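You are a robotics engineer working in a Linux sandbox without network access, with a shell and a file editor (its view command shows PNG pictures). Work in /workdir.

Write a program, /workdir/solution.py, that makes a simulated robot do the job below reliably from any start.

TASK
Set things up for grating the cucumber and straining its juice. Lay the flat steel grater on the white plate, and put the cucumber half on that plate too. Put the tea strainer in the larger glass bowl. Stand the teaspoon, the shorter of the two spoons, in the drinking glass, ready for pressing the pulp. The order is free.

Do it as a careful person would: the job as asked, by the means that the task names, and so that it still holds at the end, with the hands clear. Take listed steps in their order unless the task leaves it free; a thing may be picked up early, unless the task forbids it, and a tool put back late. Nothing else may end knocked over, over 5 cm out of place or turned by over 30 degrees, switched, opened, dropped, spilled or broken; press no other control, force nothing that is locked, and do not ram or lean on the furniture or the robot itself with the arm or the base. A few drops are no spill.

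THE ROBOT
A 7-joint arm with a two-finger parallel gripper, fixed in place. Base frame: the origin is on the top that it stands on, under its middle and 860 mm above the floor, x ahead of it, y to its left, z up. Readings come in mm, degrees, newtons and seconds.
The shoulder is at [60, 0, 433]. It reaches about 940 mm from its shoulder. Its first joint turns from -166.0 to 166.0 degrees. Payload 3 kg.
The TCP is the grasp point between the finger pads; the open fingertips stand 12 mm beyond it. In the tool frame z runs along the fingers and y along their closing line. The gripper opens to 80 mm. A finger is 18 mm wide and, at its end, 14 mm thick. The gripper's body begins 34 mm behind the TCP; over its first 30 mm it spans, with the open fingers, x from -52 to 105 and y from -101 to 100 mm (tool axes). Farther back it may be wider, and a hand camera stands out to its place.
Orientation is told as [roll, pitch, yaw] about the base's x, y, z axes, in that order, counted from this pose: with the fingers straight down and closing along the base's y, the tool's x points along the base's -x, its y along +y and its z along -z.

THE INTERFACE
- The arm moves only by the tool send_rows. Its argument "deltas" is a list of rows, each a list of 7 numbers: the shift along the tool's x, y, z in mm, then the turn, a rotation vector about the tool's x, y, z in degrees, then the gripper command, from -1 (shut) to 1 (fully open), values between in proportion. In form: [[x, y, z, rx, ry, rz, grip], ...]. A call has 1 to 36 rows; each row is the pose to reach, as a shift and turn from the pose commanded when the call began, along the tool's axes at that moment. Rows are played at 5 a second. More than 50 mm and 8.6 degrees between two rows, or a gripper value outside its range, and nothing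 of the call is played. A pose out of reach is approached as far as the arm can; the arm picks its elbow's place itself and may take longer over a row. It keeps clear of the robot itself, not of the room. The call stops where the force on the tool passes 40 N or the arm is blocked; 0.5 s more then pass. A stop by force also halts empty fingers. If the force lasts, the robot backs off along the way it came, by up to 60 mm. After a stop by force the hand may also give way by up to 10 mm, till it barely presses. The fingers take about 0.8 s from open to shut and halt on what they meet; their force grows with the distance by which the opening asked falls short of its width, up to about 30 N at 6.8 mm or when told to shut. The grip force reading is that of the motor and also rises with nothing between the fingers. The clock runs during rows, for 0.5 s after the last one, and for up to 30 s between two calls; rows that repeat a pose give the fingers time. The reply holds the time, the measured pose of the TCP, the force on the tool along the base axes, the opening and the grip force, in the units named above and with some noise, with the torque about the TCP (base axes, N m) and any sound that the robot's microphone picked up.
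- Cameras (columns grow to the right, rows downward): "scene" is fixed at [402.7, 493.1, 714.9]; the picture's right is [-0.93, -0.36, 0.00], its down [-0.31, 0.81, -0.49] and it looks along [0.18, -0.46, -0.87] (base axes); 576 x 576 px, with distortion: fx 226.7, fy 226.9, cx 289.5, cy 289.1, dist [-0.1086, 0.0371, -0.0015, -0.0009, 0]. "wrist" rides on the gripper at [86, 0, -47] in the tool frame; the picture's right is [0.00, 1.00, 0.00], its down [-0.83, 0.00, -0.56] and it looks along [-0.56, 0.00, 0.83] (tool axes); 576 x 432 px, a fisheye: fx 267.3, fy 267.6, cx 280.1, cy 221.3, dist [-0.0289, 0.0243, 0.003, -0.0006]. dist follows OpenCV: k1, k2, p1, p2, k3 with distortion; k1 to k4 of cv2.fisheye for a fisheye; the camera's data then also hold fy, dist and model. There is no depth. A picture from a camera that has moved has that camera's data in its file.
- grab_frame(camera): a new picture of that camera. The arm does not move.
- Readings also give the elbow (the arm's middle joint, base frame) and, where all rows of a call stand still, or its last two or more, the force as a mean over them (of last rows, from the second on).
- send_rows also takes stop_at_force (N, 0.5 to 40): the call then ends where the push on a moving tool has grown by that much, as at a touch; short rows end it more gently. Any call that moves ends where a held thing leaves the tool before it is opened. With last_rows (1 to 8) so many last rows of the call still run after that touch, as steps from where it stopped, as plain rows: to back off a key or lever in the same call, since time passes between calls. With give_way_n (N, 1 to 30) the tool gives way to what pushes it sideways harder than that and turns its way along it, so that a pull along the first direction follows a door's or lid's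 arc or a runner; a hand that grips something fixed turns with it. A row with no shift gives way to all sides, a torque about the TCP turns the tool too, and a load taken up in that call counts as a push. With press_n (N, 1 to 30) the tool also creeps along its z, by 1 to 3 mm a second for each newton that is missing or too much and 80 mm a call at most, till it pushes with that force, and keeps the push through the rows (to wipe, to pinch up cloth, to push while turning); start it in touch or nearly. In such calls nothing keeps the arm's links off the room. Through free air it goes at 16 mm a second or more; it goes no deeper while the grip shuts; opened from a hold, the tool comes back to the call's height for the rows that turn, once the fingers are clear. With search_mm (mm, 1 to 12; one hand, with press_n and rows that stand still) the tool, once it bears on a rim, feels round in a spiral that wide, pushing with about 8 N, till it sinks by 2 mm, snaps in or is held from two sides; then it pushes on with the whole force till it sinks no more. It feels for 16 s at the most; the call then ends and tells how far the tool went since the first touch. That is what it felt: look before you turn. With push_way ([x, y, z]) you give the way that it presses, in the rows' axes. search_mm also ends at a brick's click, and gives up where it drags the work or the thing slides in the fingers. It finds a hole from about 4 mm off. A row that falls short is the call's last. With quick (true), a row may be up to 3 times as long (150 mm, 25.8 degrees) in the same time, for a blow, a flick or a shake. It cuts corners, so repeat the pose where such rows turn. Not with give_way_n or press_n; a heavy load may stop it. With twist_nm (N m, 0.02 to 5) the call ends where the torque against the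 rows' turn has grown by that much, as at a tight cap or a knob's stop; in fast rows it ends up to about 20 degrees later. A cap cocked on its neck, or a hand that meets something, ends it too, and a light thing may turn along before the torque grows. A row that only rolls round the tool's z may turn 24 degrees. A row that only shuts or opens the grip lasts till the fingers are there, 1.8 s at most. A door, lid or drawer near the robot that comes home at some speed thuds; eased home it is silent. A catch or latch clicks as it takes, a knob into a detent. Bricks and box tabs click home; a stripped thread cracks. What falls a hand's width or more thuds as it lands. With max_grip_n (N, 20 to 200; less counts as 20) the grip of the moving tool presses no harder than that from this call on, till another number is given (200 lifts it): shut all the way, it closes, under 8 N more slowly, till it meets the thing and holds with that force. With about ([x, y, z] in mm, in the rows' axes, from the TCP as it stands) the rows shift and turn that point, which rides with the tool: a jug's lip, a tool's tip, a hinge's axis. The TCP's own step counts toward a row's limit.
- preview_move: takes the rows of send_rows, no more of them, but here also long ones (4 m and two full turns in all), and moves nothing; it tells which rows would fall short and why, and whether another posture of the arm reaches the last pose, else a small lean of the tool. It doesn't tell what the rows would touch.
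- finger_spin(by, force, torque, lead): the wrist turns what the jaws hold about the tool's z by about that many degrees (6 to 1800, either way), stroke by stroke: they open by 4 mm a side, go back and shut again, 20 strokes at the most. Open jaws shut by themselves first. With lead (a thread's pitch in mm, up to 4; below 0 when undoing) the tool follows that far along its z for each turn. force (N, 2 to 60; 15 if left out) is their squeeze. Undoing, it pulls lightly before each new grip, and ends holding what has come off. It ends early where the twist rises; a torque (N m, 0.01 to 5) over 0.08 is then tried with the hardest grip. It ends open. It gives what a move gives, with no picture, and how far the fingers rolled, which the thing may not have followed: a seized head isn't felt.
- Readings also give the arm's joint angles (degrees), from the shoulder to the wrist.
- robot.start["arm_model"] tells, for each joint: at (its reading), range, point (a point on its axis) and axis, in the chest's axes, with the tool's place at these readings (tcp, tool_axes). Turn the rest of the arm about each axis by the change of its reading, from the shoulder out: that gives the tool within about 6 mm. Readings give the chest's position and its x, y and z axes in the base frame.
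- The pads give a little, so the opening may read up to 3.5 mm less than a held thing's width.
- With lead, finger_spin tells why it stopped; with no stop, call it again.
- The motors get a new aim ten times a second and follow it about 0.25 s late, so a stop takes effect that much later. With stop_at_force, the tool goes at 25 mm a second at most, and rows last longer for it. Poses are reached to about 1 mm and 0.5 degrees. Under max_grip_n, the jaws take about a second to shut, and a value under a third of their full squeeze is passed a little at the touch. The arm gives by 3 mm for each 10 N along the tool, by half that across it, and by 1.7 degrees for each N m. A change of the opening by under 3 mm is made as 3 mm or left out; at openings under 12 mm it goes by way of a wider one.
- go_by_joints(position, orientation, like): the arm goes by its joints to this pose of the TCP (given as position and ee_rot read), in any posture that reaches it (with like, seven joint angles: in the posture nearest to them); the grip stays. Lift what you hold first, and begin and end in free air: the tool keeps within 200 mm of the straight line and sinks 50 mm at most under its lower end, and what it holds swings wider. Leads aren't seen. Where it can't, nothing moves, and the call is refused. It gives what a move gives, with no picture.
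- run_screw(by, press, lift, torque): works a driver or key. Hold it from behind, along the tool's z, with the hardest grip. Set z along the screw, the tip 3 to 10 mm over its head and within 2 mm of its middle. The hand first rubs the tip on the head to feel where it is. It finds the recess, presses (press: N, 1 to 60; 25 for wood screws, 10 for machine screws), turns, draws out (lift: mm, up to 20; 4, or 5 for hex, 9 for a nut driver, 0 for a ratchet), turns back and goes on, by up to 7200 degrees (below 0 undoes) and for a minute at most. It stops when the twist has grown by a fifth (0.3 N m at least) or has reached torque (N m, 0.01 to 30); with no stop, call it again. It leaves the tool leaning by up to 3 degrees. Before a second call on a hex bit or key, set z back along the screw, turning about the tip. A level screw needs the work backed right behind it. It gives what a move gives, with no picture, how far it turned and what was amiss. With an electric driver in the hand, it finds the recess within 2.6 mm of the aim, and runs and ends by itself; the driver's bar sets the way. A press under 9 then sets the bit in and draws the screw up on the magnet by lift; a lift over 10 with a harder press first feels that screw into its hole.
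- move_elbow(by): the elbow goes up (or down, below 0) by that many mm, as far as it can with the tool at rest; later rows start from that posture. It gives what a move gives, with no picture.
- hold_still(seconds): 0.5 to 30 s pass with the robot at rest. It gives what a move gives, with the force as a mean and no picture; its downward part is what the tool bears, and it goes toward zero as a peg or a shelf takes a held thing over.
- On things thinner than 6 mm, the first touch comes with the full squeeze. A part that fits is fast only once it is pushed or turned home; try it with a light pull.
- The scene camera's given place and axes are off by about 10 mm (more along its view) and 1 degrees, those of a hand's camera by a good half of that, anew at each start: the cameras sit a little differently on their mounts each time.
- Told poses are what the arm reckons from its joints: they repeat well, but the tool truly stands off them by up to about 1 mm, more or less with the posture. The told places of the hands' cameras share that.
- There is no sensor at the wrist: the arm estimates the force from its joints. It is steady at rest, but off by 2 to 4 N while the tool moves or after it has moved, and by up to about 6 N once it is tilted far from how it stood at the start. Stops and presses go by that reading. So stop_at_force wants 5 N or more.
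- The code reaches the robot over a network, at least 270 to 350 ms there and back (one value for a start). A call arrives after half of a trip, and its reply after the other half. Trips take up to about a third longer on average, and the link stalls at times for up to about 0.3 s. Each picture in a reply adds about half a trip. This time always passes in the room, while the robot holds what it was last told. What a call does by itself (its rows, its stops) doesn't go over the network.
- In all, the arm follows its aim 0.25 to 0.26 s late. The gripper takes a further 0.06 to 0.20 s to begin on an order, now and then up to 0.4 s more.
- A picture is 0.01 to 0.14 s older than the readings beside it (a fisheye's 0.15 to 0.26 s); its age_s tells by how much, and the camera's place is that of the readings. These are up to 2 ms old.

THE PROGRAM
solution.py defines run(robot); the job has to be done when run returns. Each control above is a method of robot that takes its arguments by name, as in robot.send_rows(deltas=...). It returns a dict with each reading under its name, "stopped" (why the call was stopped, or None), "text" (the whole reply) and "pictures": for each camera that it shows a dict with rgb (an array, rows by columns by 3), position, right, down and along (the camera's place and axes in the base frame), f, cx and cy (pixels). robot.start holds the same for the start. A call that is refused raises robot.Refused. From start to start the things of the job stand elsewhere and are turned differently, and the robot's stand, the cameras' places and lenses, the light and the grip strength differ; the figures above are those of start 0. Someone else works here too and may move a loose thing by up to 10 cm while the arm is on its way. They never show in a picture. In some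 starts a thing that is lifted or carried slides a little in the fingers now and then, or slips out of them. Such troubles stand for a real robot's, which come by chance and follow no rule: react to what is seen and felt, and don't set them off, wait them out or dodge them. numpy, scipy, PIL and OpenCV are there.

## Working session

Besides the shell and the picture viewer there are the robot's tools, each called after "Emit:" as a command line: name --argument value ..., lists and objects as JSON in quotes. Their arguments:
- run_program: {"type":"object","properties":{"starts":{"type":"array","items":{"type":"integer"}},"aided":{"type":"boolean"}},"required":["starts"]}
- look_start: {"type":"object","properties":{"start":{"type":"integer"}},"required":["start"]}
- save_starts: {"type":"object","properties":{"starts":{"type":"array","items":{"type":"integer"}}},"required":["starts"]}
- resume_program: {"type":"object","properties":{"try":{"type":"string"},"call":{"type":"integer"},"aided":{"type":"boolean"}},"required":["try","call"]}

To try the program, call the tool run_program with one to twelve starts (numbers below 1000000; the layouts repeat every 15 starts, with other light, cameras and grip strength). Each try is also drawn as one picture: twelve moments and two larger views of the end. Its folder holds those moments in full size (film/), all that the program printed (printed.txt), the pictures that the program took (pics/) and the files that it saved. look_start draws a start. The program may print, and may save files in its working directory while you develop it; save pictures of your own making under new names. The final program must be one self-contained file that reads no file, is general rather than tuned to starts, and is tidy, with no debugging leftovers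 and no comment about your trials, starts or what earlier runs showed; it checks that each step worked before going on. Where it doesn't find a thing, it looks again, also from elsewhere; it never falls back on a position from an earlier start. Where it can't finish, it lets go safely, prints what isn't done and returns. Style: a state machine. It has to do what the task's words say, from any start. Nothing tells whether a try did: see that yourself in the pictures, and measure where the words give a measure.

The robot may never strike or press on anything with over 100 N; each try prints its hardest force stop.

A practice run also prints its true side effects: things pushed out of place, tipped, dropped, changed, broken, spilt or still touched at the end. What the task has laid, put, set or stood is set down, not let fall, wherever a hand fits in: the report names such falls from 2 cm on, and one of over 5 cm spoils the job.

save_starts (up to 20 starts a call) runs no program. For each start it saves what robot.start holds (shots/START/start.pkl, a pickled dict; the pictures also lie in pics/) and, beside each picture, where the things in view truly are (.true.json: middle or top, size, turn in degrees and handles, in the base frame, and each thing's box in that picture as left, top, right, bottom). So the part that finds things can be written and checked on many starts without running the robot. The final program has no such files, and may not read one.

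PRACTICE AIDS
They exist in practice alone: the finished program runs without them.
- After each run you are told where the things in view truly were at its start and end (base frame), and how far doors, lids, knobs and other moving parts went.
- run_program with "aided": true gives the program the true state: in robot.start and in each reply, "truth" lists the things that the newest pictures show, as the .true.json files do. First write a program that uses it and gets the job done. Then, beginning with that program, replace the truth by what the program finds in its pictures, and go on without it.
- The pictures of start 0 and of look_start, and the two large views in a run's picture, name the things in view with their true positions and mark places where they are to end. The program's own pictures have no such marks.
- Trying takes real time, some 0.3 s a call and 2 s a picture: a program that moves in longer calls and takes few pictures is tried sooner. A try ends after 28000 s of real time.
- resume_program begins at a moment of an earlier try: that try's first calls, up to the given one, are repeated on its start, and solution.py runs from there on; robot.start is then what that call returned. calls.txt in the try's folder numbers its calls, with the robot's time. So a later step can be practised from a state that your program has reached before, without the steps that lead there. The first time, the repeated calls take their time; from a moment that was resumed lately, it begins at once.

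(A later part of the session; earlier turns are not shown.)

```bash
cd /workdir/dev && cat s5_models.py s6_plan.py
```

```text
# ---------------------------------------------------------------- the things

GENTLE, FIRM = 20, 200      # limits of the grip force, N


@dataclass
class Grip:
    """A place where the fingers may close: along a thing's y axis, turned by yaw."""
    point: tuple
    width: float
    opening: float
    cost: float = 0.0
    yaw: float = 0.0
    for_parking: bool = False       # good only for moving the thing to where it can be taken better
    force: float = FIRM
    twist: float = 0.0              # the fingers stand askew by so much, and turn the thing as they close

    def skewed(self, twist):
        opening = (self.width + 2 * FINGERTIP[0] * abs(unit(twist)[1]) + 12) / unit(twist)[0]
        return replace(self, twist=twist, opening=opening, cost=self.cost + abs(twist) / 20, for_parking=True)

    def turned(self, pose, share=1.0):
        """The pose of the thing once the fingers have closed, or on its way there."""
        point = apply(pose, [self.point])[0]
        return frame(point, share * self.twist) @ frame(-point) @ pose

    def parted(self):
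        """The opening at which the fingers have let go."""
        return min(self.width + 14, FULL_OPENING)


@dataclass(eq=False)
class Thing:
    """A kind of thing, in its own frame as it lies on the table, and what is known of it."""
    name: str
    outline: Pattern
    least: float                    # the score from which a fit is believed
    body: Pattern = None            # where it looks busy, and where beside it the table looks calm
    balls: np.ndarray = None        # cover of a long thing: x, y, z, radius
    wall: tuple = None              # (radius, height) points of a round thing, from its floor to its rim
    grips: tuple = ()
    pressable: np.ndarray = None    # points of its top by which it can be dragged
    ways_round: tuple = (0, 0)      # the costs of holding it with its tail, or its head (+x), before the camera
    rests: tuple = (frame(),)       # the ways in which it can lie on the table, the usual one first
    freedoms: tuple = ALL_FREEDOMS  # those that its outline tells
    pose: np.ndarray = None         # where it was last seen,
    seen: float = 0.0               # and with what score
    lost: bool = False              # the last search for it has failed
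    handled: bool = False           # it has been in the hand, and may lie any way since
    fallen: bool = False            # it has slipped out, and has not been set down since
    placed: bool = False
    filled: bool = False

    def scores(self, poses, views):
        """How well the thing fits the views at each of the poses. Sunk or floating ones count less."""
        scores = self.outline.scores(poses, views)
        if self.body is None:
            return scores
        heights = apply(poses, self.balls[:, :3])[..., 2] - self.balls[:, 3]
        lowest, head = heights.min(-1), heights[:, self.balls[:, 0] > 0].min(-1)
        likely = np.interp(lowest, (-14, -4), (0, 1)) * np.interp(head, (7, 25), (1, 0.75))
        return scores * np.maximum(self.body.scores(poses, views), 0) * likely

    def fit(self, pose, views, freedoms=("x", "y", "yaw"), span=3.0):
        """The best fitting pose near the given one, and its score."""
        pose = self.outline.refine(pose, views, ("x", "y") if self.wall else freedoms, span)[0]
        return pose, float(self.scores(pose[None], views)[0])

    def fit_among(self, poses, views, count=6, span=3.0):
        """The best fit in all freedoms near one of the poses, and its score."""
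        poses = poses[np.argsort(-self.scores(poses, views))[:count]]
        return max((self.fit(pose, views, self.freedoms, span) for pose in poses), key=lambda fit: fit[1])

    def candidates(self, chart, attitudes, count):
        patterns = [self.outline, self.body] if self.handled and self.body is not None else [self.outline]
        return np.array([pose @ attitude for pattern in patterns for attitude in attitudes
                         for pose in chart.search(pattern.moved(attitude), bool(self.wall), count)])

    def search(self, chart, attitudes=None, count=8):
        """Fits all over the chart, the best first, for the thing in the given attitudes or resting on the table."""
        poses = self.candidates(chart, attitudes or self.rests[:None if self.handled else 1], count)
        return sorted((self.fit(pose, best_views(chart.views, pose[:3, 3])) for pose in poses), key=lambda f: -f[1])

    def locate(self, chart, wide):
        """The best fit on the chart and its score.

        A thing that was handled may also lie on low things, and in a wide search lean against tall ones.
        """
        pose, score = self.search(chart)[0]
        for heights in ((0, 8, 18, 30), range(0, 85, 14))[:self.handled * (1 + wide)]:
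            head, tail = combinations(heights, heights) if "pitch" in self.freedoms else np.array([heights] * 2)
            slope = np.degrees(np.arcsin((tail - head) / (2 * self.outline.reach())))
            props = frame(np.outer((head + tail) / 2, UP), 0, slope)
            attitudes = np.concatenate([props @ rest for rest in self.rests])
            propped, propped_score = self.fit_among(self.candidates(chart, attitudes, 2), chart.views)
            note("propped", self.name, propped, propped_score, score)
            if propped_score > 1.15 * score:
                pose, score = propped, propped_score
            if score > 1.5 * self.least:
                return pose, score
        if self.handled and wide and "roll" in self.freedoms:
            x, z, pitch, roll = combinations((-5, 0, 5), range(-16, 9, 8), range(-16, 17, 8), range(-30, 31, 10))
            about = frame(self.middle(pose), heading(pose[:2, 0]))
            tilts = about @ frame(np.column_stack([x, 0 * x, z]), 0, pitch, roll) @ np.linalg.inv(about)
            pose, score = max((pose, score), self.fit_among(tilts @ pose, chart.views, 8), key=lambda fit: fit[1])
        return pose, score

    def was_left_near(self, pose):
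        return bool(self.handled and length(self.middle(pose) - self.middle()) < 200)

    def is_believed(self, pose, score):
        """A thing that is found nowhere else may show poorly, near where it was left."""
        return score >= self.least * (0.5 if self.lost and self.was_left_near(pose) else 1)

    def clashes(self, pose, other):
        """Whether the thing can't lie at that pose, as the other one is there."""
        along, across, _ = abs(apply(np.linalg.inv(other.footing()), [self.middle(pose)])[0])
        if self.wall and other.wall:
            return np.hypot(along, across) < 0.8 * (self.wall[-1][0] + other.wall[-1][0])
        in_line = along < 50 and across < 10 and abs(pose[:2, 0] @ other.pose[:2, 0]) > 0.9
        return in_line and not (self.wall or other.wall)

    def middle(self, pose=None):
        return apply(self.pose if pose is None else pose, self.outline.points).mean(0)

    def skewed_grips(self):
        """Grips for when the hand has no room across the thing."""
        grips = [grip.skewed(twist) for grip in self.grips for twist in (-60, -45, -25, 25, 45, 60)
                 if not grip.for_parking]
        return [grip for grip in grips if grip.opening <= FULL_OPENING]

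    def footing(self):
        """The level frame on the table under the thing."""
        return frame(self.pose[:3, 3] * (1, 1, 0), heading(self.pose[:2, 0]))

    def view_distance(self):
        return 150 + 0.8 * self.outline.reach()

    def cover(self, pose):
        return np.column_stack([apply(pose, self.balls[:, :3]), self.balls[:, 3]])

    def obstacles(self, margin=3.0):
        """A post for a round thing, a box for each half of a long one."""
        if self.wall:
            return [post(self.pose[:3, 3], self.wall[-1][0] + 2, self.wall[-1][1], margin)]
        halves = [self.balls[self.balls[:, 0] < -8], self.balls[self.balls[:, 0] > -22]]
        return [block(self.pose, *zip((half[:, :3] - half[:, 3:]).min(0), (half[:, :3] + half[:, 3:]).max(0)), margin)
                for half in halves]


def beads(corners, radius, spacing):
    points = line(corners, spacing=spacing).points
    return np.column_stack([points, np.full(len(points), radius)])


def spoon(name, size, grips=()):
    def lifted(corners):
        return [(x, y, np.interp(x, (-50, -30, -10, 10, 24, 70), (2.5, 5.5, 9.5, 12.5, 13, 10))) for x, y in corners]

    scale = np.diag([size, size, size, 1])
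    outline = (line(lifted([(-68, 3.5), (-62, 4.7), (-50, 4.5), (-30, 3.7), (-10, 2.6), (10, 2), (24, 2.5)]), 1, 5.5)
               + line(lifted([(-69.5, 0), (-69.5, 3)]), 2)).mirrored() + oval((47.5, 0, 11.5), 22.5, 14.3, 1, 24, 4)
    calm = (line(lifted([(-68, 16), (-50, 16), (10, 16)]), -0.7, 8) + line(lifted([(-77, 1.5), (-92, 1.5)]), -3)
            + line(lifted([(26, 21), (47, 25), (68, 20), (79, 8), (80, 0)]), -1.5, 6))
    body = (line(lifted([(-66, 0), (-50, 0), (10, 0), (66, 0)]), kind="busy") + oval((47.5, 0, 11.5), 18, 11, 1, 12)
            + calm.mirrored())
    balls = np.vstack([beads(lifted([(-70, 0), (-50, 0), (10, 0), (30, 0)]), 4.5, 9),
                       [(x, y, 7, 7) for x, y in [(34, 0), (42, -7), (42, 7), (53, -7), (53, 7), (63, 0)]]])
    rests = frame(), frame((0, 0, 8), pitch=4, roll=180) @ frame((0, 0, -7))
    pressable = np.array(lifted([(x, 0) for x in (-55, -35, -15, 5, 25, 45)]))
    return Thing(name, outline.moved(scale), 0.24, body.moved(scale), balls * size, grips=grips, pressable=pressable,
                 ways_round=(3, 0), rests=rests, freedoms=ALL_FREEDOMS[:5])


def grater():
    def lifted(corners):
        return [(x, y, 2.5) for x, y in corners]

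    outline = line(lifted([(-124, 0), (-121, 8), (-112, 14), (-50, 14), (-41, 9), (-19, 5), (-14, 8), (-10, 18),
                           (-3, 28), (6, 32.5), (117.5, 32.5), (121.5, 16), (123, 0)]), spacing=7)
    body = (line(lifted([(-110, 14), (-50, 14), (-19, 5), (8, 26), (116, 26), (116, 9), (10, 9)]), 1, 12, "busy")
            + line(lifted([(-137, 0), (-115, 28), (-25, 28), (2, 45), (130, 45), (136, 0)]), -1, 12)
            + line(lifted([(-105, 0), (-55, 0)]), -1, 12))
    rim = line(lifted([(-122, 0), (-112, 12), (-50, 12), (-19, 3), (4, 30), (120, 30), (120, 0)]), spacing=18)
    balls = np.column_stack([rim.mirrored().points, np.full(2 * len(rim.points), 3.0)])
    grips = (Grip((32, 0, 2.5), 66, 80), Grip((65, 0, 2.5), 66, 80, 0.7), Grip((100, 0, 2.5), 66, 80, 2.5),
             Grip((-62, 0, 2.5), 30, 50, 2.0), Grip((-100, 0, 2.5), 30, 50, 4.0, for_parking=True))
    pressable = np.array(lifted([(x, y) for x in (20, 60, 95, 108, 117) for y in (-24, 0, 24)]
                                + [(x, 0) for x in (-20, -70, -100, -112, -119)]))
    return Thing("grater", outline.mirrored(), 0.36, body.mirrored(), balls, grips=grips, pressable=pressable,
                 ways_round=(0, 0.4))


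def strainer():
    def lifted(corners):
        return [(x, y, 24.2 + 0.255 * x) for x, y in corners]

    wires = (line(lifted([(-92.5, 0), (-91, 5), (-85, 8.3), (-8, 6.2), (11, 9.5)]))
             + line(lifted([(80, 8), (88, 7), (90.5, 4), (90.5, 0)])))
    body = (line(lifted([(-88, 7), (11, 7), (30, 22), (60, 22), (72, 5), (35, 8)]), 1, 9, "busy")
            + line(lifted([(-104, 0), (-92, 21), (-8, 21), (20, 42), (46, 48), (75, 39), (100, 14)]), -0.8, 9))
    basket = oval(BASKET, 30, 30, count=10, pitch=-HANDLE_SLOPE).points
    balls = np.vstack([beads(lifted([(-92, y), (11, y)]), 3, 15) for y in (-6, 6)]
                      + [np.column_stack([basket, np.full(10, 5)]), [(86, 0, 46, 6), (47, 0, 22, 22)]])
    grips = [Grip(lifted([(x, 0)])[0], 17, 36, cost) for x, cost in ((-10, 0), (-25, 0.3), (-45, 1), (-65, 2))]
    grips += [Grip(BASKET + (0, 0, 1), 70, 80, 2, yaw, True, GENTLE) for yaw in (-50, -35, 35, 50)]
    grips += [Grip(BASKET + (2, 0, -9), 68, 80, 3, yaw, True, GENTLE) for yaw in (-55, -30, 0, 30, 55)]
    grips += [Grip(lifted([(BASKET + 33 * unit(way))[:2]])[0], 2, 26, 3, way - 90, True)
              for way in (-55, -35, 35, 55)]
    rests = frame(), frame((BASKET[0], 0, 2.5), roll=180) @ RIM_LEVEL
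    pressable = np.array(lifted([(x, 0) for x in (-85, -60, -35, -10)]))
    return Thing("tea strainer", wires.mirrored() + oval(BASKET, 35, 35, pitch=-HANDLE_SLOPE), 0.31, body.mirrored(),
                 balls, grips=tuple(grips), pressable=pressable, ways_round=(0, 1.5), rests=rests)


def cucumber():
    def lifted(corners):
        return [(x, y, 20) for x, y in corners]

    inside = line(lifted([(-31.5, 0), (-26, 9), (-16, 13), (0, 15.5), (31, 16.5), (31, 0)]), 1, 4, "green")
    outside = line(lifted([(-39, 0), (-36, 10), (-29, 17), (-16, 21), (0, 23), (44, 24.5), (48, 0)]), -0.8, 4)
    balls = np.array([(-19, 0, 20, 17), (0, 0, 20, 20), (17, 0, 20, 20), (30, -13, 20, 8), (30, 13, 20, 8)], float)
    grips = tuple(Grip((x, 0, z), 38, opening, cost, force=GENTLE) for x, z, opening, cost in
                  ((8, 21, 66, 0), (8, 27, 54, 1.5), (22, 27, 54, 2.5), (-5, 27, 54, 2.5)))
    return Thing("cucumber half", (inside + outside).mirrored(), 0.6, balls=balls, grips=grips,
                 pressable=np.array([(0, 0, 37), (20, 0, 38)]), freedoms=ALL_FREEDOMS[:4])


BASKET, HANDLE_SLOPE = np.array([44.3, 0, 35.5]), 14.3      # middle of the strainer's rim, and its slope
RIM_LEVEL = frame(pitch=HANDLE_SLOPE) @ frame(-BASKET)      # the strainer with that rim level, round the origin
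SPOON_TIP = np.array([70.0, 0, 10])
BACK_ROW, JAR_HEIGHT, BOTTLE_HEIGHT = 232.0, 98.0, 155.0       # jars and a bottle stand along the wall
HANDLE_HEIGHT = 135.0       # how high a handle stands that leans in the bowl or the glass
PLATE_FLOOR, BOWL_FLOOR, GLASS_FLOOR = 7.0, 7.0, 11.0


def all_things():
    teaspoon_grips = tuple(Grip((x, 0, z), 7, 24, cost) for x, z, cost in
                           ((-48, 2.8, 0), (-38, 4.3, 0), (-27, 6.1, 0), (-17, 8.1, 0.3), (5, 11.7, 1.5)))
    things = [
        grater(), cucumber(), strainer(), spoon("teaspoon", 1, teaspoon_grips), spoon("tablespoon", 1.35),
        Thing("plate", ring(111, 19.5, count=72), 0.35, wall=((97, PLATE_FLOOR), (104, 22), (111, 22))),
        Thing("large bowl", ring(79.3, 68.5, count=72) + ring(42.5, 8, 0.4), 0.22,
              wall=((40, 7), (57, 21), (67, 36), (73, 51), (77, 69), (80, 69))),
        Thing("drinking glass", ring(38.5, 91.5) + ring(34, 10, 0.3), 0.5, wall=((31, 11), (37, 92), (40, 92))),
        Thing("small bowl", ring(49.5, 48.5), 0.35, wall=((24, 6), (42, 22), (48, 49), (50, 49))),
        Thing("dish", ring(42, 29), 0.45, wall=((24, 6), (40, 30), (43, 30))),
        Thing("bottle", ring(8, 144, count=8, kind="pink") + ring(30, 144, -0.4, 12), 0.25, wall=((34, 153),))]
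    return {thing.name: thing for thing in things}


# Each of these gives the poses in which a thing may be let go, in its target's frame, and their costs.

def grater_places():
    """The blade's end on the plate's floor and the handle on its rim, to one side to leave room."""
< truncated lines 258-274 >
...mn_stack([out, 0 * out, BOWL_FLOOR + height])
    return frame(yaw=yaw) @ frame(baskets, 0, lean, roll) @ RIM_LEVEL, costs


def teaspoon_places():
    """The tip on the glass's floor, the handle leaning toward the rim, best as far as it will lean by itself."""
    way, lean, spin = combinations(range(0, 360, 30), (4, 12, 21, 27, 32), range(0, 360, 30))
    aside = np.maximum(81 * np.tan(np.radians(lean)) - 27, 0)
    tips = np.column_stack([aside, 0 * aside, 0 * aside + GLASS_FLOOR + 1.5])
    standing = frame(yaw=way) @ frame(tips, 0, 90 - lean) @ frame(roll=spin, pitch=3)
    return standing @ frame(-SPOON_TIP), (32 - lean) / 20


# Each of these gives the poses in which a thing comes to rest by itself in a deep target, in that target's frame.

def strainer_rests():
    yaw, out, over = combinations(range(0, 360, 3), (-12, -4, 4, 12), (0, 1))
    baskets = np.column_stack([out, 0 * out, BOWL_FLOOR + BASKET[2] - 12 * over])
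    return frame(yaw=yaw) @ frame(baskets, 0, 18.5 + 8.5 * over, 180 * over) @ RIM_LEVEL


def teaspoon_rests():
    yaw, out, over = combinations(range(0, 360, 2), (11, 14, 17), (0, 1))
    middles = np.column_stack([-out, 0 * out, 0 * out + 67])
    return frame(yaw=yaw) @ frame(middles, 0, 53 - 5 * over, 180 * over) @ frame((0, 0, -7))


@dataclass(eq=False)
class Job:
    words: str
    thing: Thing
    target: Thing
    places: tuple                   # poses in which the thing may be let go, in the target's frame, and their costs
    rise: float                     # how far over its place the thing starts down
    spot: tuple                     # the point of the thing that has to end in the target,
    room: tuple                     # within this radius and under this height
    sign: Pattern                   # what shows of the thing in the target,
    least: float                    # and the score from which that is believed
    rests: np.ndarray = None
    may_fall: bool = False          # no hand fits into the target, so a thing that has fallen in is left there
    tries: int = 0
    checked: bool = False           # the target has been looked at since anything was last taken
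    misses: list = field(default_factory=list)      # the grips that have failed

    def in_target(self, poses):
        return frame(self.target.pose[:3, 3]) @ poses

    def is_met_by(self, pose):
        spot = apply(pose, [self.spot])[0]
        return length(spot[:2] - self.target.pose[:2, 3]) < self.room[0] and spot[2] < self.room[1]

    def is_shown_met(self, views):
        """Whether the views show the thing in the target, where it was put or would come to rest. Notes its pose."""
        if self.rests is not None:
            pose, seen = self.thing.fit_among(self.in_target(self.rests), views, span=1.5)
        elif self.thing.fallen:
            return False
        else:
            pose, seen = self.thing.fit_among(self.thing.pose[None], views, span=5.0)
        score = self.sign.scores(pose[None], views)[0]
        note("placed", self, pose, score, len(views))
        if score < self.least or not self.is_met_by(pose):
            return False
        self.thing.pose, self.thing.seen = pose, seen
        return True


def all_jobs(things):
    grater, cucumber, strainer = things["grater"], things["cucumber half"], things["tea strainer"]
    spoon_head = oval((47.5, 0, 11.5), 18, 11, count=12, kind="busy") + line([(25, 0, 12), (66, 0, 8)], kind="busy")
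    return [Job("lay the grater on the plate", grater, things["plate"], grater_places(), 70,
                (0, 0, 2), (70, 30), grater.outline, 0.3),
            Job("put the cucumber half on the plate", cucumber, things["plate"], cucumber_places(), 70,
                (0, 0, 20), (82, 38), cucumber.outline, 0.6),
            Job("put the tea strainer in the larger bowl", strainer, things["large bowl"], strainer_places(), 95,
                BASKET, (28, 55), strainer.outline, 0.4, strainer_rests()),
            Job("stand the teaspoon in the glass", things["teaspoon"], things["drinking glass"], teaspoon_places(), 105,
                (47, 0, 10), (33, 55), spoon_head, 0.72, teaspoon_rests(), may_fall=True)]


# ---------------------------------------------------------------- planning

TIP_PRESS = 1.5         # how far the fingertips are told to go into the table, so that they surely touch it
TOUCH = 8.0             # N, at which a way down ends
LAST_LOOK = 38.0        # how far over the end of a way down the last picture is taken
HANDY_REACH = 680.0     # up to here a thing on the table can be taken from any side
DRAG_PRESS, DRAG_LENGTH = 10.0, 75.0
AWKWARD = 8.0           # the cost of a plan from which it may be better to move the thing and take it anew


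@dataclass
class Move:
    """The corners of a way that leads from free air to a pose at the work, and the posture at its start."""
    way: np.ndarray
    posture: np.ndarray
    cost: float
    drag: np.ndarray = None     # the shift by which a thing is dragged from the way's end

    def near_end(self):
        """The pose on the last leg from which a last look is taken."""
        leg = (self.way[-2] - self.way[-1])[:3, 3]
        return shifted(self.way[-1], leg * min(1, LAST_LOOK / leg[2]))

    def way_back(self, pose):
        """The corners that lead back to the start, if the tool stands on the way."""
        gaps = [length(between(a, b, 5)[:, :3, 3] - pose[:3, 3]).min() for a, b in zip(self.way, self.way[1:])]
        return self.way[np.argmin(gaps)::-1] if min(gaps) < 20 else []


def grasps(thing, grip, space):
    """Free tool poses for taking the thing where it lies by that grip, and their costs."""
    tilt, roll, flip = combinations((-43, -30, -15, 0, 15, 25, 35, 43), (0, -4, 4, -8, 8, -13, 13), (0, 180))
    pose, point = grip.turned(thing.pose), apply(thing.pose, [grip.point])
    own_roll = np.degrees(np.arcsin(pose[2, 1])) * np.sign(pose[2, 2])
    across = frame(point, heading(pose[:2, 0]), 0, own_roll) @ frame(yaw=grip.yaw, roll=roll)
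    poses = across @ frame(pitch=-tilt) @ frame(yaw=flip) @ DOWN
    tips, cover = apply(poses, fingertip_corners(grip.width))[..., 2], thing.cover(pose)
    floor = max(space.floor(point)[0], (cover[:, 2] - cover[:, 3]).min() - 1)
    rise = np.maximum(floor - TIP_PRESS - tips.min(-1), 0) / across[:, 2, 2]
    poses = shifted(poses, rise[:, None] * across[:, :3, 2])
    edge = apply(poses, fingertip_corners(0) * (1, 0, 1))[..., 2].min(-1) + grip.width / 2 * abs(across[:, 2, 1])
    depth = point[0, 2] - edge - TIP_PRESS
    held = apply(np.linalg.inv(poses), cover[:, :3])
    gaps = length(held[:, :, None] - HAND_BALLS[:, :3]) - cover[:, 3, None] - HAND_BALLS[:, 3]
    room = np.minimum(*(replace(space, opening=opening).hand_room(poses) for opening in (grip.opening, grip.width)))
    costs = (grip.cost + (tilt / 45) ** 2 + (roll / 7) ** 2 + np.where(flip, *thing.ways_round[::-1])
             + 2 * np.maximum(0, 1 - depth / 6) + np.maximum(0, 1 - room / 12) ** 2)
    good = (gaps.min((1, 2)) > 2) & (depth > 2.2) & (room > 0)
    return [(pose, cost, grip) for pose, cost in zip(poses[good], costs[good])]


def moves_freely(thing, pose_at, space):
    """Whether the thing comes no nearer to an obstacle than it may, on a way given by its pose at each share."""
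    covers = np.array([thing.cover(pose_at(share)) for share in (0, 0.3, 0.6, 1)])
    room = clearance(space.obstacles + space.vessels + STAND, covers[..., :3], covers[0, :, 3])
    return room.min() >= min(room[0] - 2, 0)


def from_above(pose, joints, opening, space, cost):
    """A move down to the pose, which is reached in that posture and with that opening; or None."""
    outward = unit(heading(pose[:2, 3]))
    for way in (UP - pose[:3, 2], UP, -pose[:3, 2], UP + 0.4 * outward, UP - 0.4 * outward):
        hover = shifted(pose, 85 * way / way[2])
        posture = replace(space, opening=opening).way_from(joints, between(pose, hover, 22))
        if posture is not None and space.hand_room(hover) > 0:
            return Move(np.array([hover, pose]), posture, cost)
    return None


def lean_cost(height):
    """The cost of setting a thing down with a tool whose z axis has this upward part."""
    return (np.degrees(np.arccos(np.clip(-height, -1, 1))) / 60) ** 2


def pick_moves(thing, grips, places, space, near, misses):
    """Yields (move, grip, least cost with a placing) for the ways of taking the thing, the cheapest first.

    Grips that have missed cost more.
    """
    grips = [grip for grip in grips if moves_freely(thing, partial(grip.turned, thing.pose), space)]
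    options = [option for grip in grips for option in grasps(thing, grip, space)]
    if not options:
        return
    poses, costs, grips = zip(*sorted(options, key=lambda option: option[1])[:1000])
    poses = np.array(poses)
    joints, strain = space.best_postures(poses, near)
    costs = costs + strain + [1.5 * misses.count(grip) for grip in grips]
    least = costs + (places[1] + lean_cost(poses[:, :3, 2] @ thing.pose[:3, :3] @ places[0][:, 2, :3].T)).min(1)
    for i in np.argsort(least)[:np.isfinite(least).sum()]:
        move = from_above(poses[i], joints[i], grips[i].opening, space, costs[i])
        if move is not None:
            yield move, grips[i], least[i]


def drag_move(thing, shifts, shift_costs, space, near):
    """The cheapest way to press the shut fingertips on the thing and drag it by one of the shifts, or None."""
    free = [moves_freely(thing, lambda share: shifted(thing.pose, share * shift), space) for shift in shifts]
    shifts, shift_costs, shut = shifts[free], shift_costs[free], replace(space, opening=0)
    spot, yaw, tilt = combinations(range(len(thing.pressable)), range(0, 360, 15), (-35, -20, 0, 20, 35))
    points = apply(thing.pose, thing.pressable[spot.astype(int)])
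    edges = np.column_stack([np.sign(tilt) * FINGERTIP[0], 0 * tilt, 0 * tilt + FINGERTIP[2]])
    poses = frame(points, yaw, -tilt) @ DOWN @ frame(-edges)
    room = shut.hand_room(poses)
    if not len(shifts) or room.max() <= 0:
        return None
    levers = points - thing.middle()
    costs = ((tilt / 45) ** 2 + length(levers) / 25 + np.maximum(0, 1 - room / 12) ** 2)[room > 0]
    poses, levers = poses[room > 0], levers[room > 0]
    joints, strain = shut.best_postures(poses, near, tries=5)
    costs = (costs + strain)[:, None] + shift_costs - levers @ shifts.T / (60 * DRAG_LENGTH)
    for i, k in zip(*np.unravel_index(np.argsort(costs, None)[:min(np.isfinite(costs).sum(), 200)], costs.shape)):
        end = shifted(poses[i], shifts[k])
        if shut.way_from(joints[i], through([poses[i], end, shifted(end, 60 * UP)], 15)) is not None:
            move = from_above(poses[i], joints[i], 0, space, costs[i, k])
            if move is not None:
                return replace(move, drag=shifts[k])
    return None


def place_move(places, costs, rise, held, space, near):
    """The cheapest way to bring a thing, held at that pose in the tool frame, to one of the places, or None."""
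    poses = places @ np.linalg.inv(held)
    room = space.hand_room(poses)
    costs = costs + np.maximum(0, 1 - space.load_room(space.obstacles, poses) / 35) ** 2
    poses, costs = poses[room > 0], (costs + 2 * np.maximum(0, 1 - room / 12) ** 2)[room > 0]
    if not len(poses):
        return None
    joints, strain = space.best_postures(poses, near, tries=5)
    costs = costs + strain + lean_cost(poses[:, 2, 2])
    for i in np.argsort(costs)[:min(np.isfinite(costs).sum(), 12)]:
        hover = shifted(poses[i], rise * UP)
        posture = space.way_from(joints[i], between(poses[i], hover, 20))
        if posture is not None and replace(space, load=NO_LOAD).way_from(joints[i], way_out(poses[i])) is not None:
            return Move(np.array([hover, poses[i]]), posture, costs[i])
    return None


def from_aside(move, target, space, free, shows):
    """The placing move with a start beside the target, from where the load comes in low over the rim.

    The space is that of the move, free is that of the travel to it, and shows tells whether a start has a view
    of the target. The move stays as it is if there is no such way.
    """
    (radius, rim), pose = target.wall[-1], move.way[-1]
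    points = apply(pose, space.load[:, :3])
    over = shifted(pose, (rim + 12 - (points[:, 2] - space.load[:, 3]).min()) * UP)
    sunk = (apply(over, free.load[:, :3])[:, 2] - free.load[:, 3]).min()
    options = []
    for direction in unit(np.arange(0, 360, 15)):
        shifts = np.outer(np.arange(40, 400, 10), direction)
        clear = (length((points + shifts[:, None] - target.pose[:3, 3])[..., :2]) - space.load[:, 3]).min(1) > radius + 20
        beside = shifted(over, shifts[clear.argmax()])
        start = shifted(beside, max(rim + 15 - sunk, 5) * UP)
        room = min(space.hand_room(through([over, beside, start], 15)).min(), free.hand_room(start))
        if room > 0:
            cost = (pose_gap(over, beside)[0] / 80 + max(0, 1 - room / 20) + 4 * (not shows(start))
                    + 3 * np.clip(1 - free.clutter_room(free.clutter, start) / 30, 0, 1.5)
                    + max(0, length(apply(start, space.load[:, :3]).mean(0)[:2]) - HANDY_REACH) / 50)
            options.append((cost, np.array([start, beside, over, pose])))
    for _, way in sorted(options, key=lambda option: option[0]):
        posture = space.way_from(move.posture, through([move.way[0], *way[2::-1]], 20))
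        if posture is not None and within_limits(posture) and free.travel_room(posture)[:2].min() > 0:
            return Move(way, posture, move.cost)
    return move


def way_out(pose):
    """Poses that draw the fingers off a thing, first along themselves and then up."""
    back = shifted(pose, -40 * pose[:3, 2])
    return through([pose, back, shifted(back, 45 * UP)], 12)


def viewpoints(place, distance, slant, others, space, near, across=None):
    """Postures for looking at a place, past any load, the best first. They differ from the other camera poses."""
    slants, sides, rolls, past = combinations((0, 15, 30, 45, 55), range(0, 360, 30), range(0, 360, 30),
                                              (-38, 38) if len(space.load) else (0,))
    cameras = frame(place, sides, slants) @ frame([0, 0, distance], rolls - sides, 0, 168) @ frame(pitch=past)
    poses = cameras @ np.linalg.inv(CAMERA)
    costs = 0.7 * ((slants - slant) / 15) ** 2
    for other in others:
        costs += 6 * np.maximum(0, 1 - length(cameras[:, :3, 3] - other[:3, 3]) / (0.6 * distance))
    if across is not None:
        costs += 2 * (1 - (cameras[:, :3, 0] @ across) ** 2)
    free = (space.hand_room(poses) > 20) & (poses[:, 2, 3] > TALL_THINGS + 15)
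    joints, strain = space.best_postures(poses[free], near, tries=5)
    room = space.travel_room(joints)
    costs = costs[free] + strain + length(joints - near) / 200 + 4 * (room[:, -1] < 15)
    costs[room[:, :-1].min(-1) < 5] = np.inf
    return joints[np.argsort(costs)[:min(np.isfinite(costs).sum(), 4)]]
```

```bash
cd /workdir/dev && cat dev_tail.py build.sh lg.sh sm.sh rec.py; grep -n -B3 -A25 Traceback ../runs/021_start47/log.txt | cut -c1-200
```

```text
# ---- dev only
import pickle, time, builtins, traceback, resource
def print(*a): builtins.print(*a,file=open("log.txt","a"))
DROPS=@DROPS@; SPOON_IN=False; FORCE_DRAG=0
NAMES={'spoon':'tablespoon','large glass bowl':'large bowl','tumbler':'drinking glass','small glass bowl':'small bowl','dip dish':'dish','rose water bottle':'bottle'}
CZ={'grater':2,'cucumber half':19,'tea strainer':24,'teaspoon':7}
TRUTH={}; REC=[]; CALLS=[0]; T0=time.time(); LASTPIC=[None]; STATE=[None]
def r1(x): return np.round(np.asarray(x,float),1).tolist()
def r0(x): return np.round(np.asarray(x,float)).astype(int).tolist()
def terr(name,W):
    c=apply(W,[[0,0,CZ.get(name,0)]])[0]; t=TRUTH.get(name)
    s=f"{r0(c)}"+(f" y{heading(W[:2,0]):.0f} t{np.degrees(np.arccos(np.clip(W[2,2],-1,1))):.0f}" if name in CZ else '')
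    if t is None: return s+f' pic {LASTPIC[0]}'
    return s+f" true {r0(t['centre'])}"+(f" y{wrap(t.get('yaw',0)+90*(name=='grater')):.0f} t{t.get('tilt')}" if name in CZ else '')+f" err {length(c[:2]-t['centre'][:2]):.1f} pic {LASTPIC[0]}"
def note(what,*a):
    if what=='state':
        p=a[1]; STATE[0]=a[0]
        print(f"== {a[0]} {p.job.thing.name if p.job else ''} call {CALLS[0]} t {p.arm.reading['t']:.0f}"+(f" real {time.time()-T0:.0f} MB {resource.getrusage(0).ru_maxrss//1000}" if a[0] in('CHOOSE','FINISH') else ''))
        if a[0]=='CHOOSE' and p.job is None:
            for n,t in p.scene.things.items(): print('   ',n,None if t.pose is None else terr(n,t.pose))
    elif what=='find':
        print('   find',a[0],'score %.2f'%a[2],terr(a[0],a[1]),'views',a[3]); REC.append(dict(what='find',name=a[0],pose=a[1],score=a[2],pic=LASTPIC[0],n=a[3]))
    elif what=='propped': print('   propped',a[0],'score %.2f (flat %.2f)'%a[2:],terr(a[0],a[1]))
    elif what=='track': print('   track',a[0],'score %.2f seen %.2f rival %.2f at %.0f'%a[2:],terr(a[0],a[1]))
    elif what=='plan':
        p=a[1]
        if p.move is not None:
            g=np.linalg.inv(p.thing.pose)@p.move.way[-1]; z=g[:3,2]
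            print('   plan',round(a[0],1),p.errand.name,r0(p.grip.point),p.grip.width,p.grip.yaw,f"a{np.degrees(np.arctan2(z[0],-z[2])):.0f} b{np.degrees(np.arcsin(z[1])):.0f} cam{'+' if g[0,0]>0 else '-'}",r0(p.move.posture),'' if p.move.drag is None else (r0(g[:3,3]),r0(p.move.drag)))
        REC.append(dict(what='plan',name=p.thing.name,poses={n:t.pose for n,t in p.scene.things.items()},joints=p.arm.joints,pic=LASTPIC[0],cost=a[0]))
    elif what=='placing':
        p=a[0]; W=p.move.way[-1]@p.scene.load.hold
        print('   placing %.1f'%p.move.cost,p.errand.name,terr(p.thing.name,W).split('true')[0],'tool tilt %.0f'%np.degrees(np.arccos(-p.move.way[-1][2,2])),'way',r0(p.move.way[:,:3,3]),'shows',p.scene.shows(p.target,p.move.way[0]))
    elif what in('down','shut'):
        p=a[0]; r=p.arm.reading; print('  ',what,'off',r1(p.arm.pose[:3,3]-p.move.way[-1][:3,3]),'F',r['wrist_force'],'w',r['width'],'gf',r['grip_force'])
    elif what=='hold':
        L,v=a[:2]; print('   hold w',v.opening,'n',len(L.marks.points),'present %.2f best %.2f'%a[2:4],r0(a[4]),'DANGLES' if L.dangles else 'SLID' if a[3]>max(.25,1.35*a[2]) else '',terr(L.thing.name,v.tool@(a[5] if a[3]>max(.25,1.35*a[2]) else L.hold)))
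    elif what=='route':
        if a[1] is None or len(a[2].load): print('   route shrink',a[0],None if a[1] is None else r0(tool_pose(a[1])[:,:3,3]))
    elif what=='placed':
        j=a[0]; W=a[1]; n=j.thing.name; print('   placed',n,'score %.2f'%a[2],'met',j.is_met_by(W),terr(n,W))
        REC.append(dict(what='check',name=n,pose=j.thing.pose,target=j.target.pose,pic=LASTPIC[0],n=a[3]))
    else: print('  ',what,*[r0(x) if isinstance(x,np.ndarray) else round(float(x),2) if isinstance(x,(float,np.floating)) else x for x in a])
class Spy:
    def __init__(s,r): s.r=r; s.start=r.start; s.Refused=r.Refused; s.pics=[]; s.prog=None; s.dropped={}; s.rng=np.random.default_rng(int(np.sum(r.start['pictures']['wrist']['rgb'].astype(int))) if r.start['pictures'] else 0)
    def practice_drop(s,n,k):
        # practice only: the hand itself opens partway through a move, so that the recovery can be tried
        P=s.prog; L=P.scene.load
        if not(DROPS and L and s.dropped.get(L.thing.name,0)<DROPS): return None
        if L.thing.name=='teaspoon' and SPOON_IN:
            if not(n=='send_rows' and STATE[0]=='LOWER' and 'stop_at_force' in k): return None
        elif n=='go_by_joints' and s.rng.random()<0.4:
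            q=P.arm.joints+(np.array(k['like'])-P.arm.joints)*min(1,s.rng.uniform(0.3,1.25)); T=tool_pose(q)
            try: s.r.go_by_joints(position=T[:3,3].tolist(),orientation=Rotation.from_matrix((T@DOWN)[:3,:3]).as_euler('xyz',degrees=True).tolist(),like=q.tolist())
            except s.Refused: return None
        elif n=='send_rows' and STATE[0]=='LOWER' and len(k['deltas'])>2 and s.rng.random()<0.8:
            s.r.send_rows(deltas=k['deltas'][:s.rng.integers(1,len(k['deltas']))])
        else: return None
        s.dropped[L.thing.name]=s.dropped.get(L.thing.name,0)+1
        s.r.send_rows(deltas=[[0]*6+[min(1,(L.width+14)/40-1)]]*4); g=dict(s.r.send_rows(deltas=[[0]*6+[-1]]*3)); g['stopped']='practice drop'
        return g
    def __getattr__(s,n):
        def f(**k):
            CALLS[0]+=1; g=s.practice_drop(n,k) or getattr(s.r,n)(**k); L=s.prog.scene.load
            for t in g.get('truth') or []:
                if 'centre' not in t or t['name'] in('lid','oil dropper bottle','cotton pad'): continue
                nm=NAMES.get(t['name'],t['name']); o=TRUTH.get(nm)
                if o and length(np.array(o['centre'])-t['centre'])>5 and not(L and L.thing.name==nm): print('   (truth:',nm,r0(o['centre']),'->',r0(t['centre']),'tilt',t.get('tilt'),'tcp',r0(s.prog.arm.pose[:3,3]),')')
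                TRUTH[nm]=t
            if g.get('stopped'): print('   !!',n,'call',CALLS[0],g['stopped'].split(';')[0][:70],r0(g['position']),'w',g.get('width'))
            if n=='grab_frame':
                p=dict(g['pictures'][k['camera']]); p['rgb']=cv2.imencode('.png',p['rgb'])[1]; LASTPIC[0]=len(s.pics)
                s.pics.append(dict(pic=p,pose=s.prog.arm.pose,width=s.prog.arm.width,truth=g.get('truth'),call=CALLS[0]))
            return g
        return f
def run(robot):
    spy=Spy(robot); P=spy.prog=Program(spy)
    if robot.start['t']>1: P.arm.set_opening(80); P.arm.glide(shifted(P.arm.pose,100*UP))
    if FORCE_DRAG:
        plan=P.plan; P.plan=lambda errand,grips: (np.inf,errand,None,None) if P.job.tries<2 and (FORCE_DRAG==1 or P.job is not P.jobs[0]) else plan(errand,grips)
    try: P.run()
    except Exception: print(traceback.format_exc())
    pickle.dump(dict(pics=spy.pics,rec=REC,mount=P.scene.mount,table=P.scene.table),open('rec.pkl','wb'))
#!/bin/sh
# build.sh [practice drops per thing]
cd /workdir/dev; cat s1_arm.py s2_space.py s3_sight.py s4_*.py s5_*.py s6_*.py s7_*.py > sol.py
sed "s/@DROPS@/${1:-0}/" dev_tail.py | cat sol.py - > ../solution.py
echo "def note(*a): pass" >> sol.py
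python -m py_compile ../solution.py
#!/bin/sh
# compact log: lg.sh RUN
grep -v -e '^    [a-z]' -e '^== CHOOSE' -e '^== LIFT' -e '^== GRASP' -e '^== APPROACH' -e '^== LOWER' -e '^== RECOVER' -e '^== CARRY' -e '^== PLACE' /workdir/runs/$1/log.txt | sed -e 's/\.0\([],]\)/\1/g' -e 's/\.0 / /g' -e 's/, /,/g' -e 's/^   / /' -e 's/the force on the tool/force/' | cut -c1-170
#!/bin/sh
# short summary: sm.sh RUNPREFIX
for d in /workdir/runs/$1_*; do s=$(basename $d); echo "#### $s"; ./lg.sh $s | grep -e '^[A-Z]' -e 'left the tool' -e 'practice' -e 'blocked' -e 'passed' -e DANG -e FINISH -e 'plan.*PARK' -e 'plan.*DRAG' -e 'SURVEY [a-z]' -e Traceback -e Error | grep -v -e '^Done' -e 'SURVEY  call' -e 'has slipped out' | cut -c1-100; done
import pickle,cv2,numpy as np,sys
sys.path.insert(0,'/workdir/dev')
import sol
from sol import *
def load(run):
    r=pickle.load(open(f'/workdir/runs/{run}/rec.pkl','rb'))
    return r
def rgb(r,i): return cv2.imdecode(r['pics'][i]['pic']['rgb'],1)
def view(r,i,**k):
    p=r['pics'][i]; pic=dict(p['pic']); pic['rgb']=rgb(r,i)
    return View(pic,p['pose'],p['width'],r['mount'],**k)
def sheet(ims,out,cols=3,scale=1.0):
    ims=[cv2.resize(i,None,fx=scale,fy=scale,interpolation=cv2.INTER_AREA if scale<1 else cv2.INTER_CUBIC) for i in ims]
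    h=max(i.shape[0] for i in ims); w=max(i.shape[1] for i in ims)
    rows=-(-len(ims)//cols); S=np.zeros((rows*h,cols*w,3),np.uint8)
    for k,i in enumerate(ims): S[k//cols*h:k//cols*h+i.shape[0],k%cols*w:k%cols*w+i.shape[1]]=i
    cv2.imwrite(out,S[...,::-1])
if __name__=='__main__':
    r=load(sys.argv[1]); ims=[]
    for i in sys.argv[2:]:
        im=rgb(r,int(i)).copy(); cv2.putText(im,i,(5,20),0,0.7,(255,0,0),2); ims.append(im)
    sheet(ims,'/tmp/s.png',3)
190-   find tea strainer score 0.47 [143, -134, 24] y-153 t0 true [141, -135, 24] y-153 t3 err 1.6 pic 116 views 2
191-   find tea strainer score 0.57 [142, -135, 24] y-153 t0 true [141, -135, 24] y-153 t3 err 1.3 pic 118 views 2
192-== APPROACH tea strainer call 337 t 703
193:Traceback (most recent call last):
194-  File "solution.py", line 2004, in run
195-    try: P.run()
196-         ~~~~~^^
197-  File "solution.py", line 1640, in run
198-    state = getattr(self, state.name.lower())()
199-  File "solution.py", line 1749, in approach
200-    best = min(best, self.plan(Errand.PARK, thing.grips), key=lambda plan: plan[0])
201-                     ~~~~~~~~~^^^^^^^^^^^^^^^^^^^^^^^^^^
202-  File "solution.py", line 1668, in plan
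203-    for count, (move, grip, least) in enumerate(picks):
204-                                      ~~~~~~~~~^^^^^^^
205-  File "solution.py", line 1266, in pick_moves
206-    costs = costs + strain + [1.5 * misses.count(grip) for grip in grips]
207-                                    ~~~~~~~~~~~~^^^^^^
208-  File "<string>", line 18, in __eq__
209-ValueError: The truth value of an array with more than one element is ambiguous. Use a.any() or a.all()
210-
```

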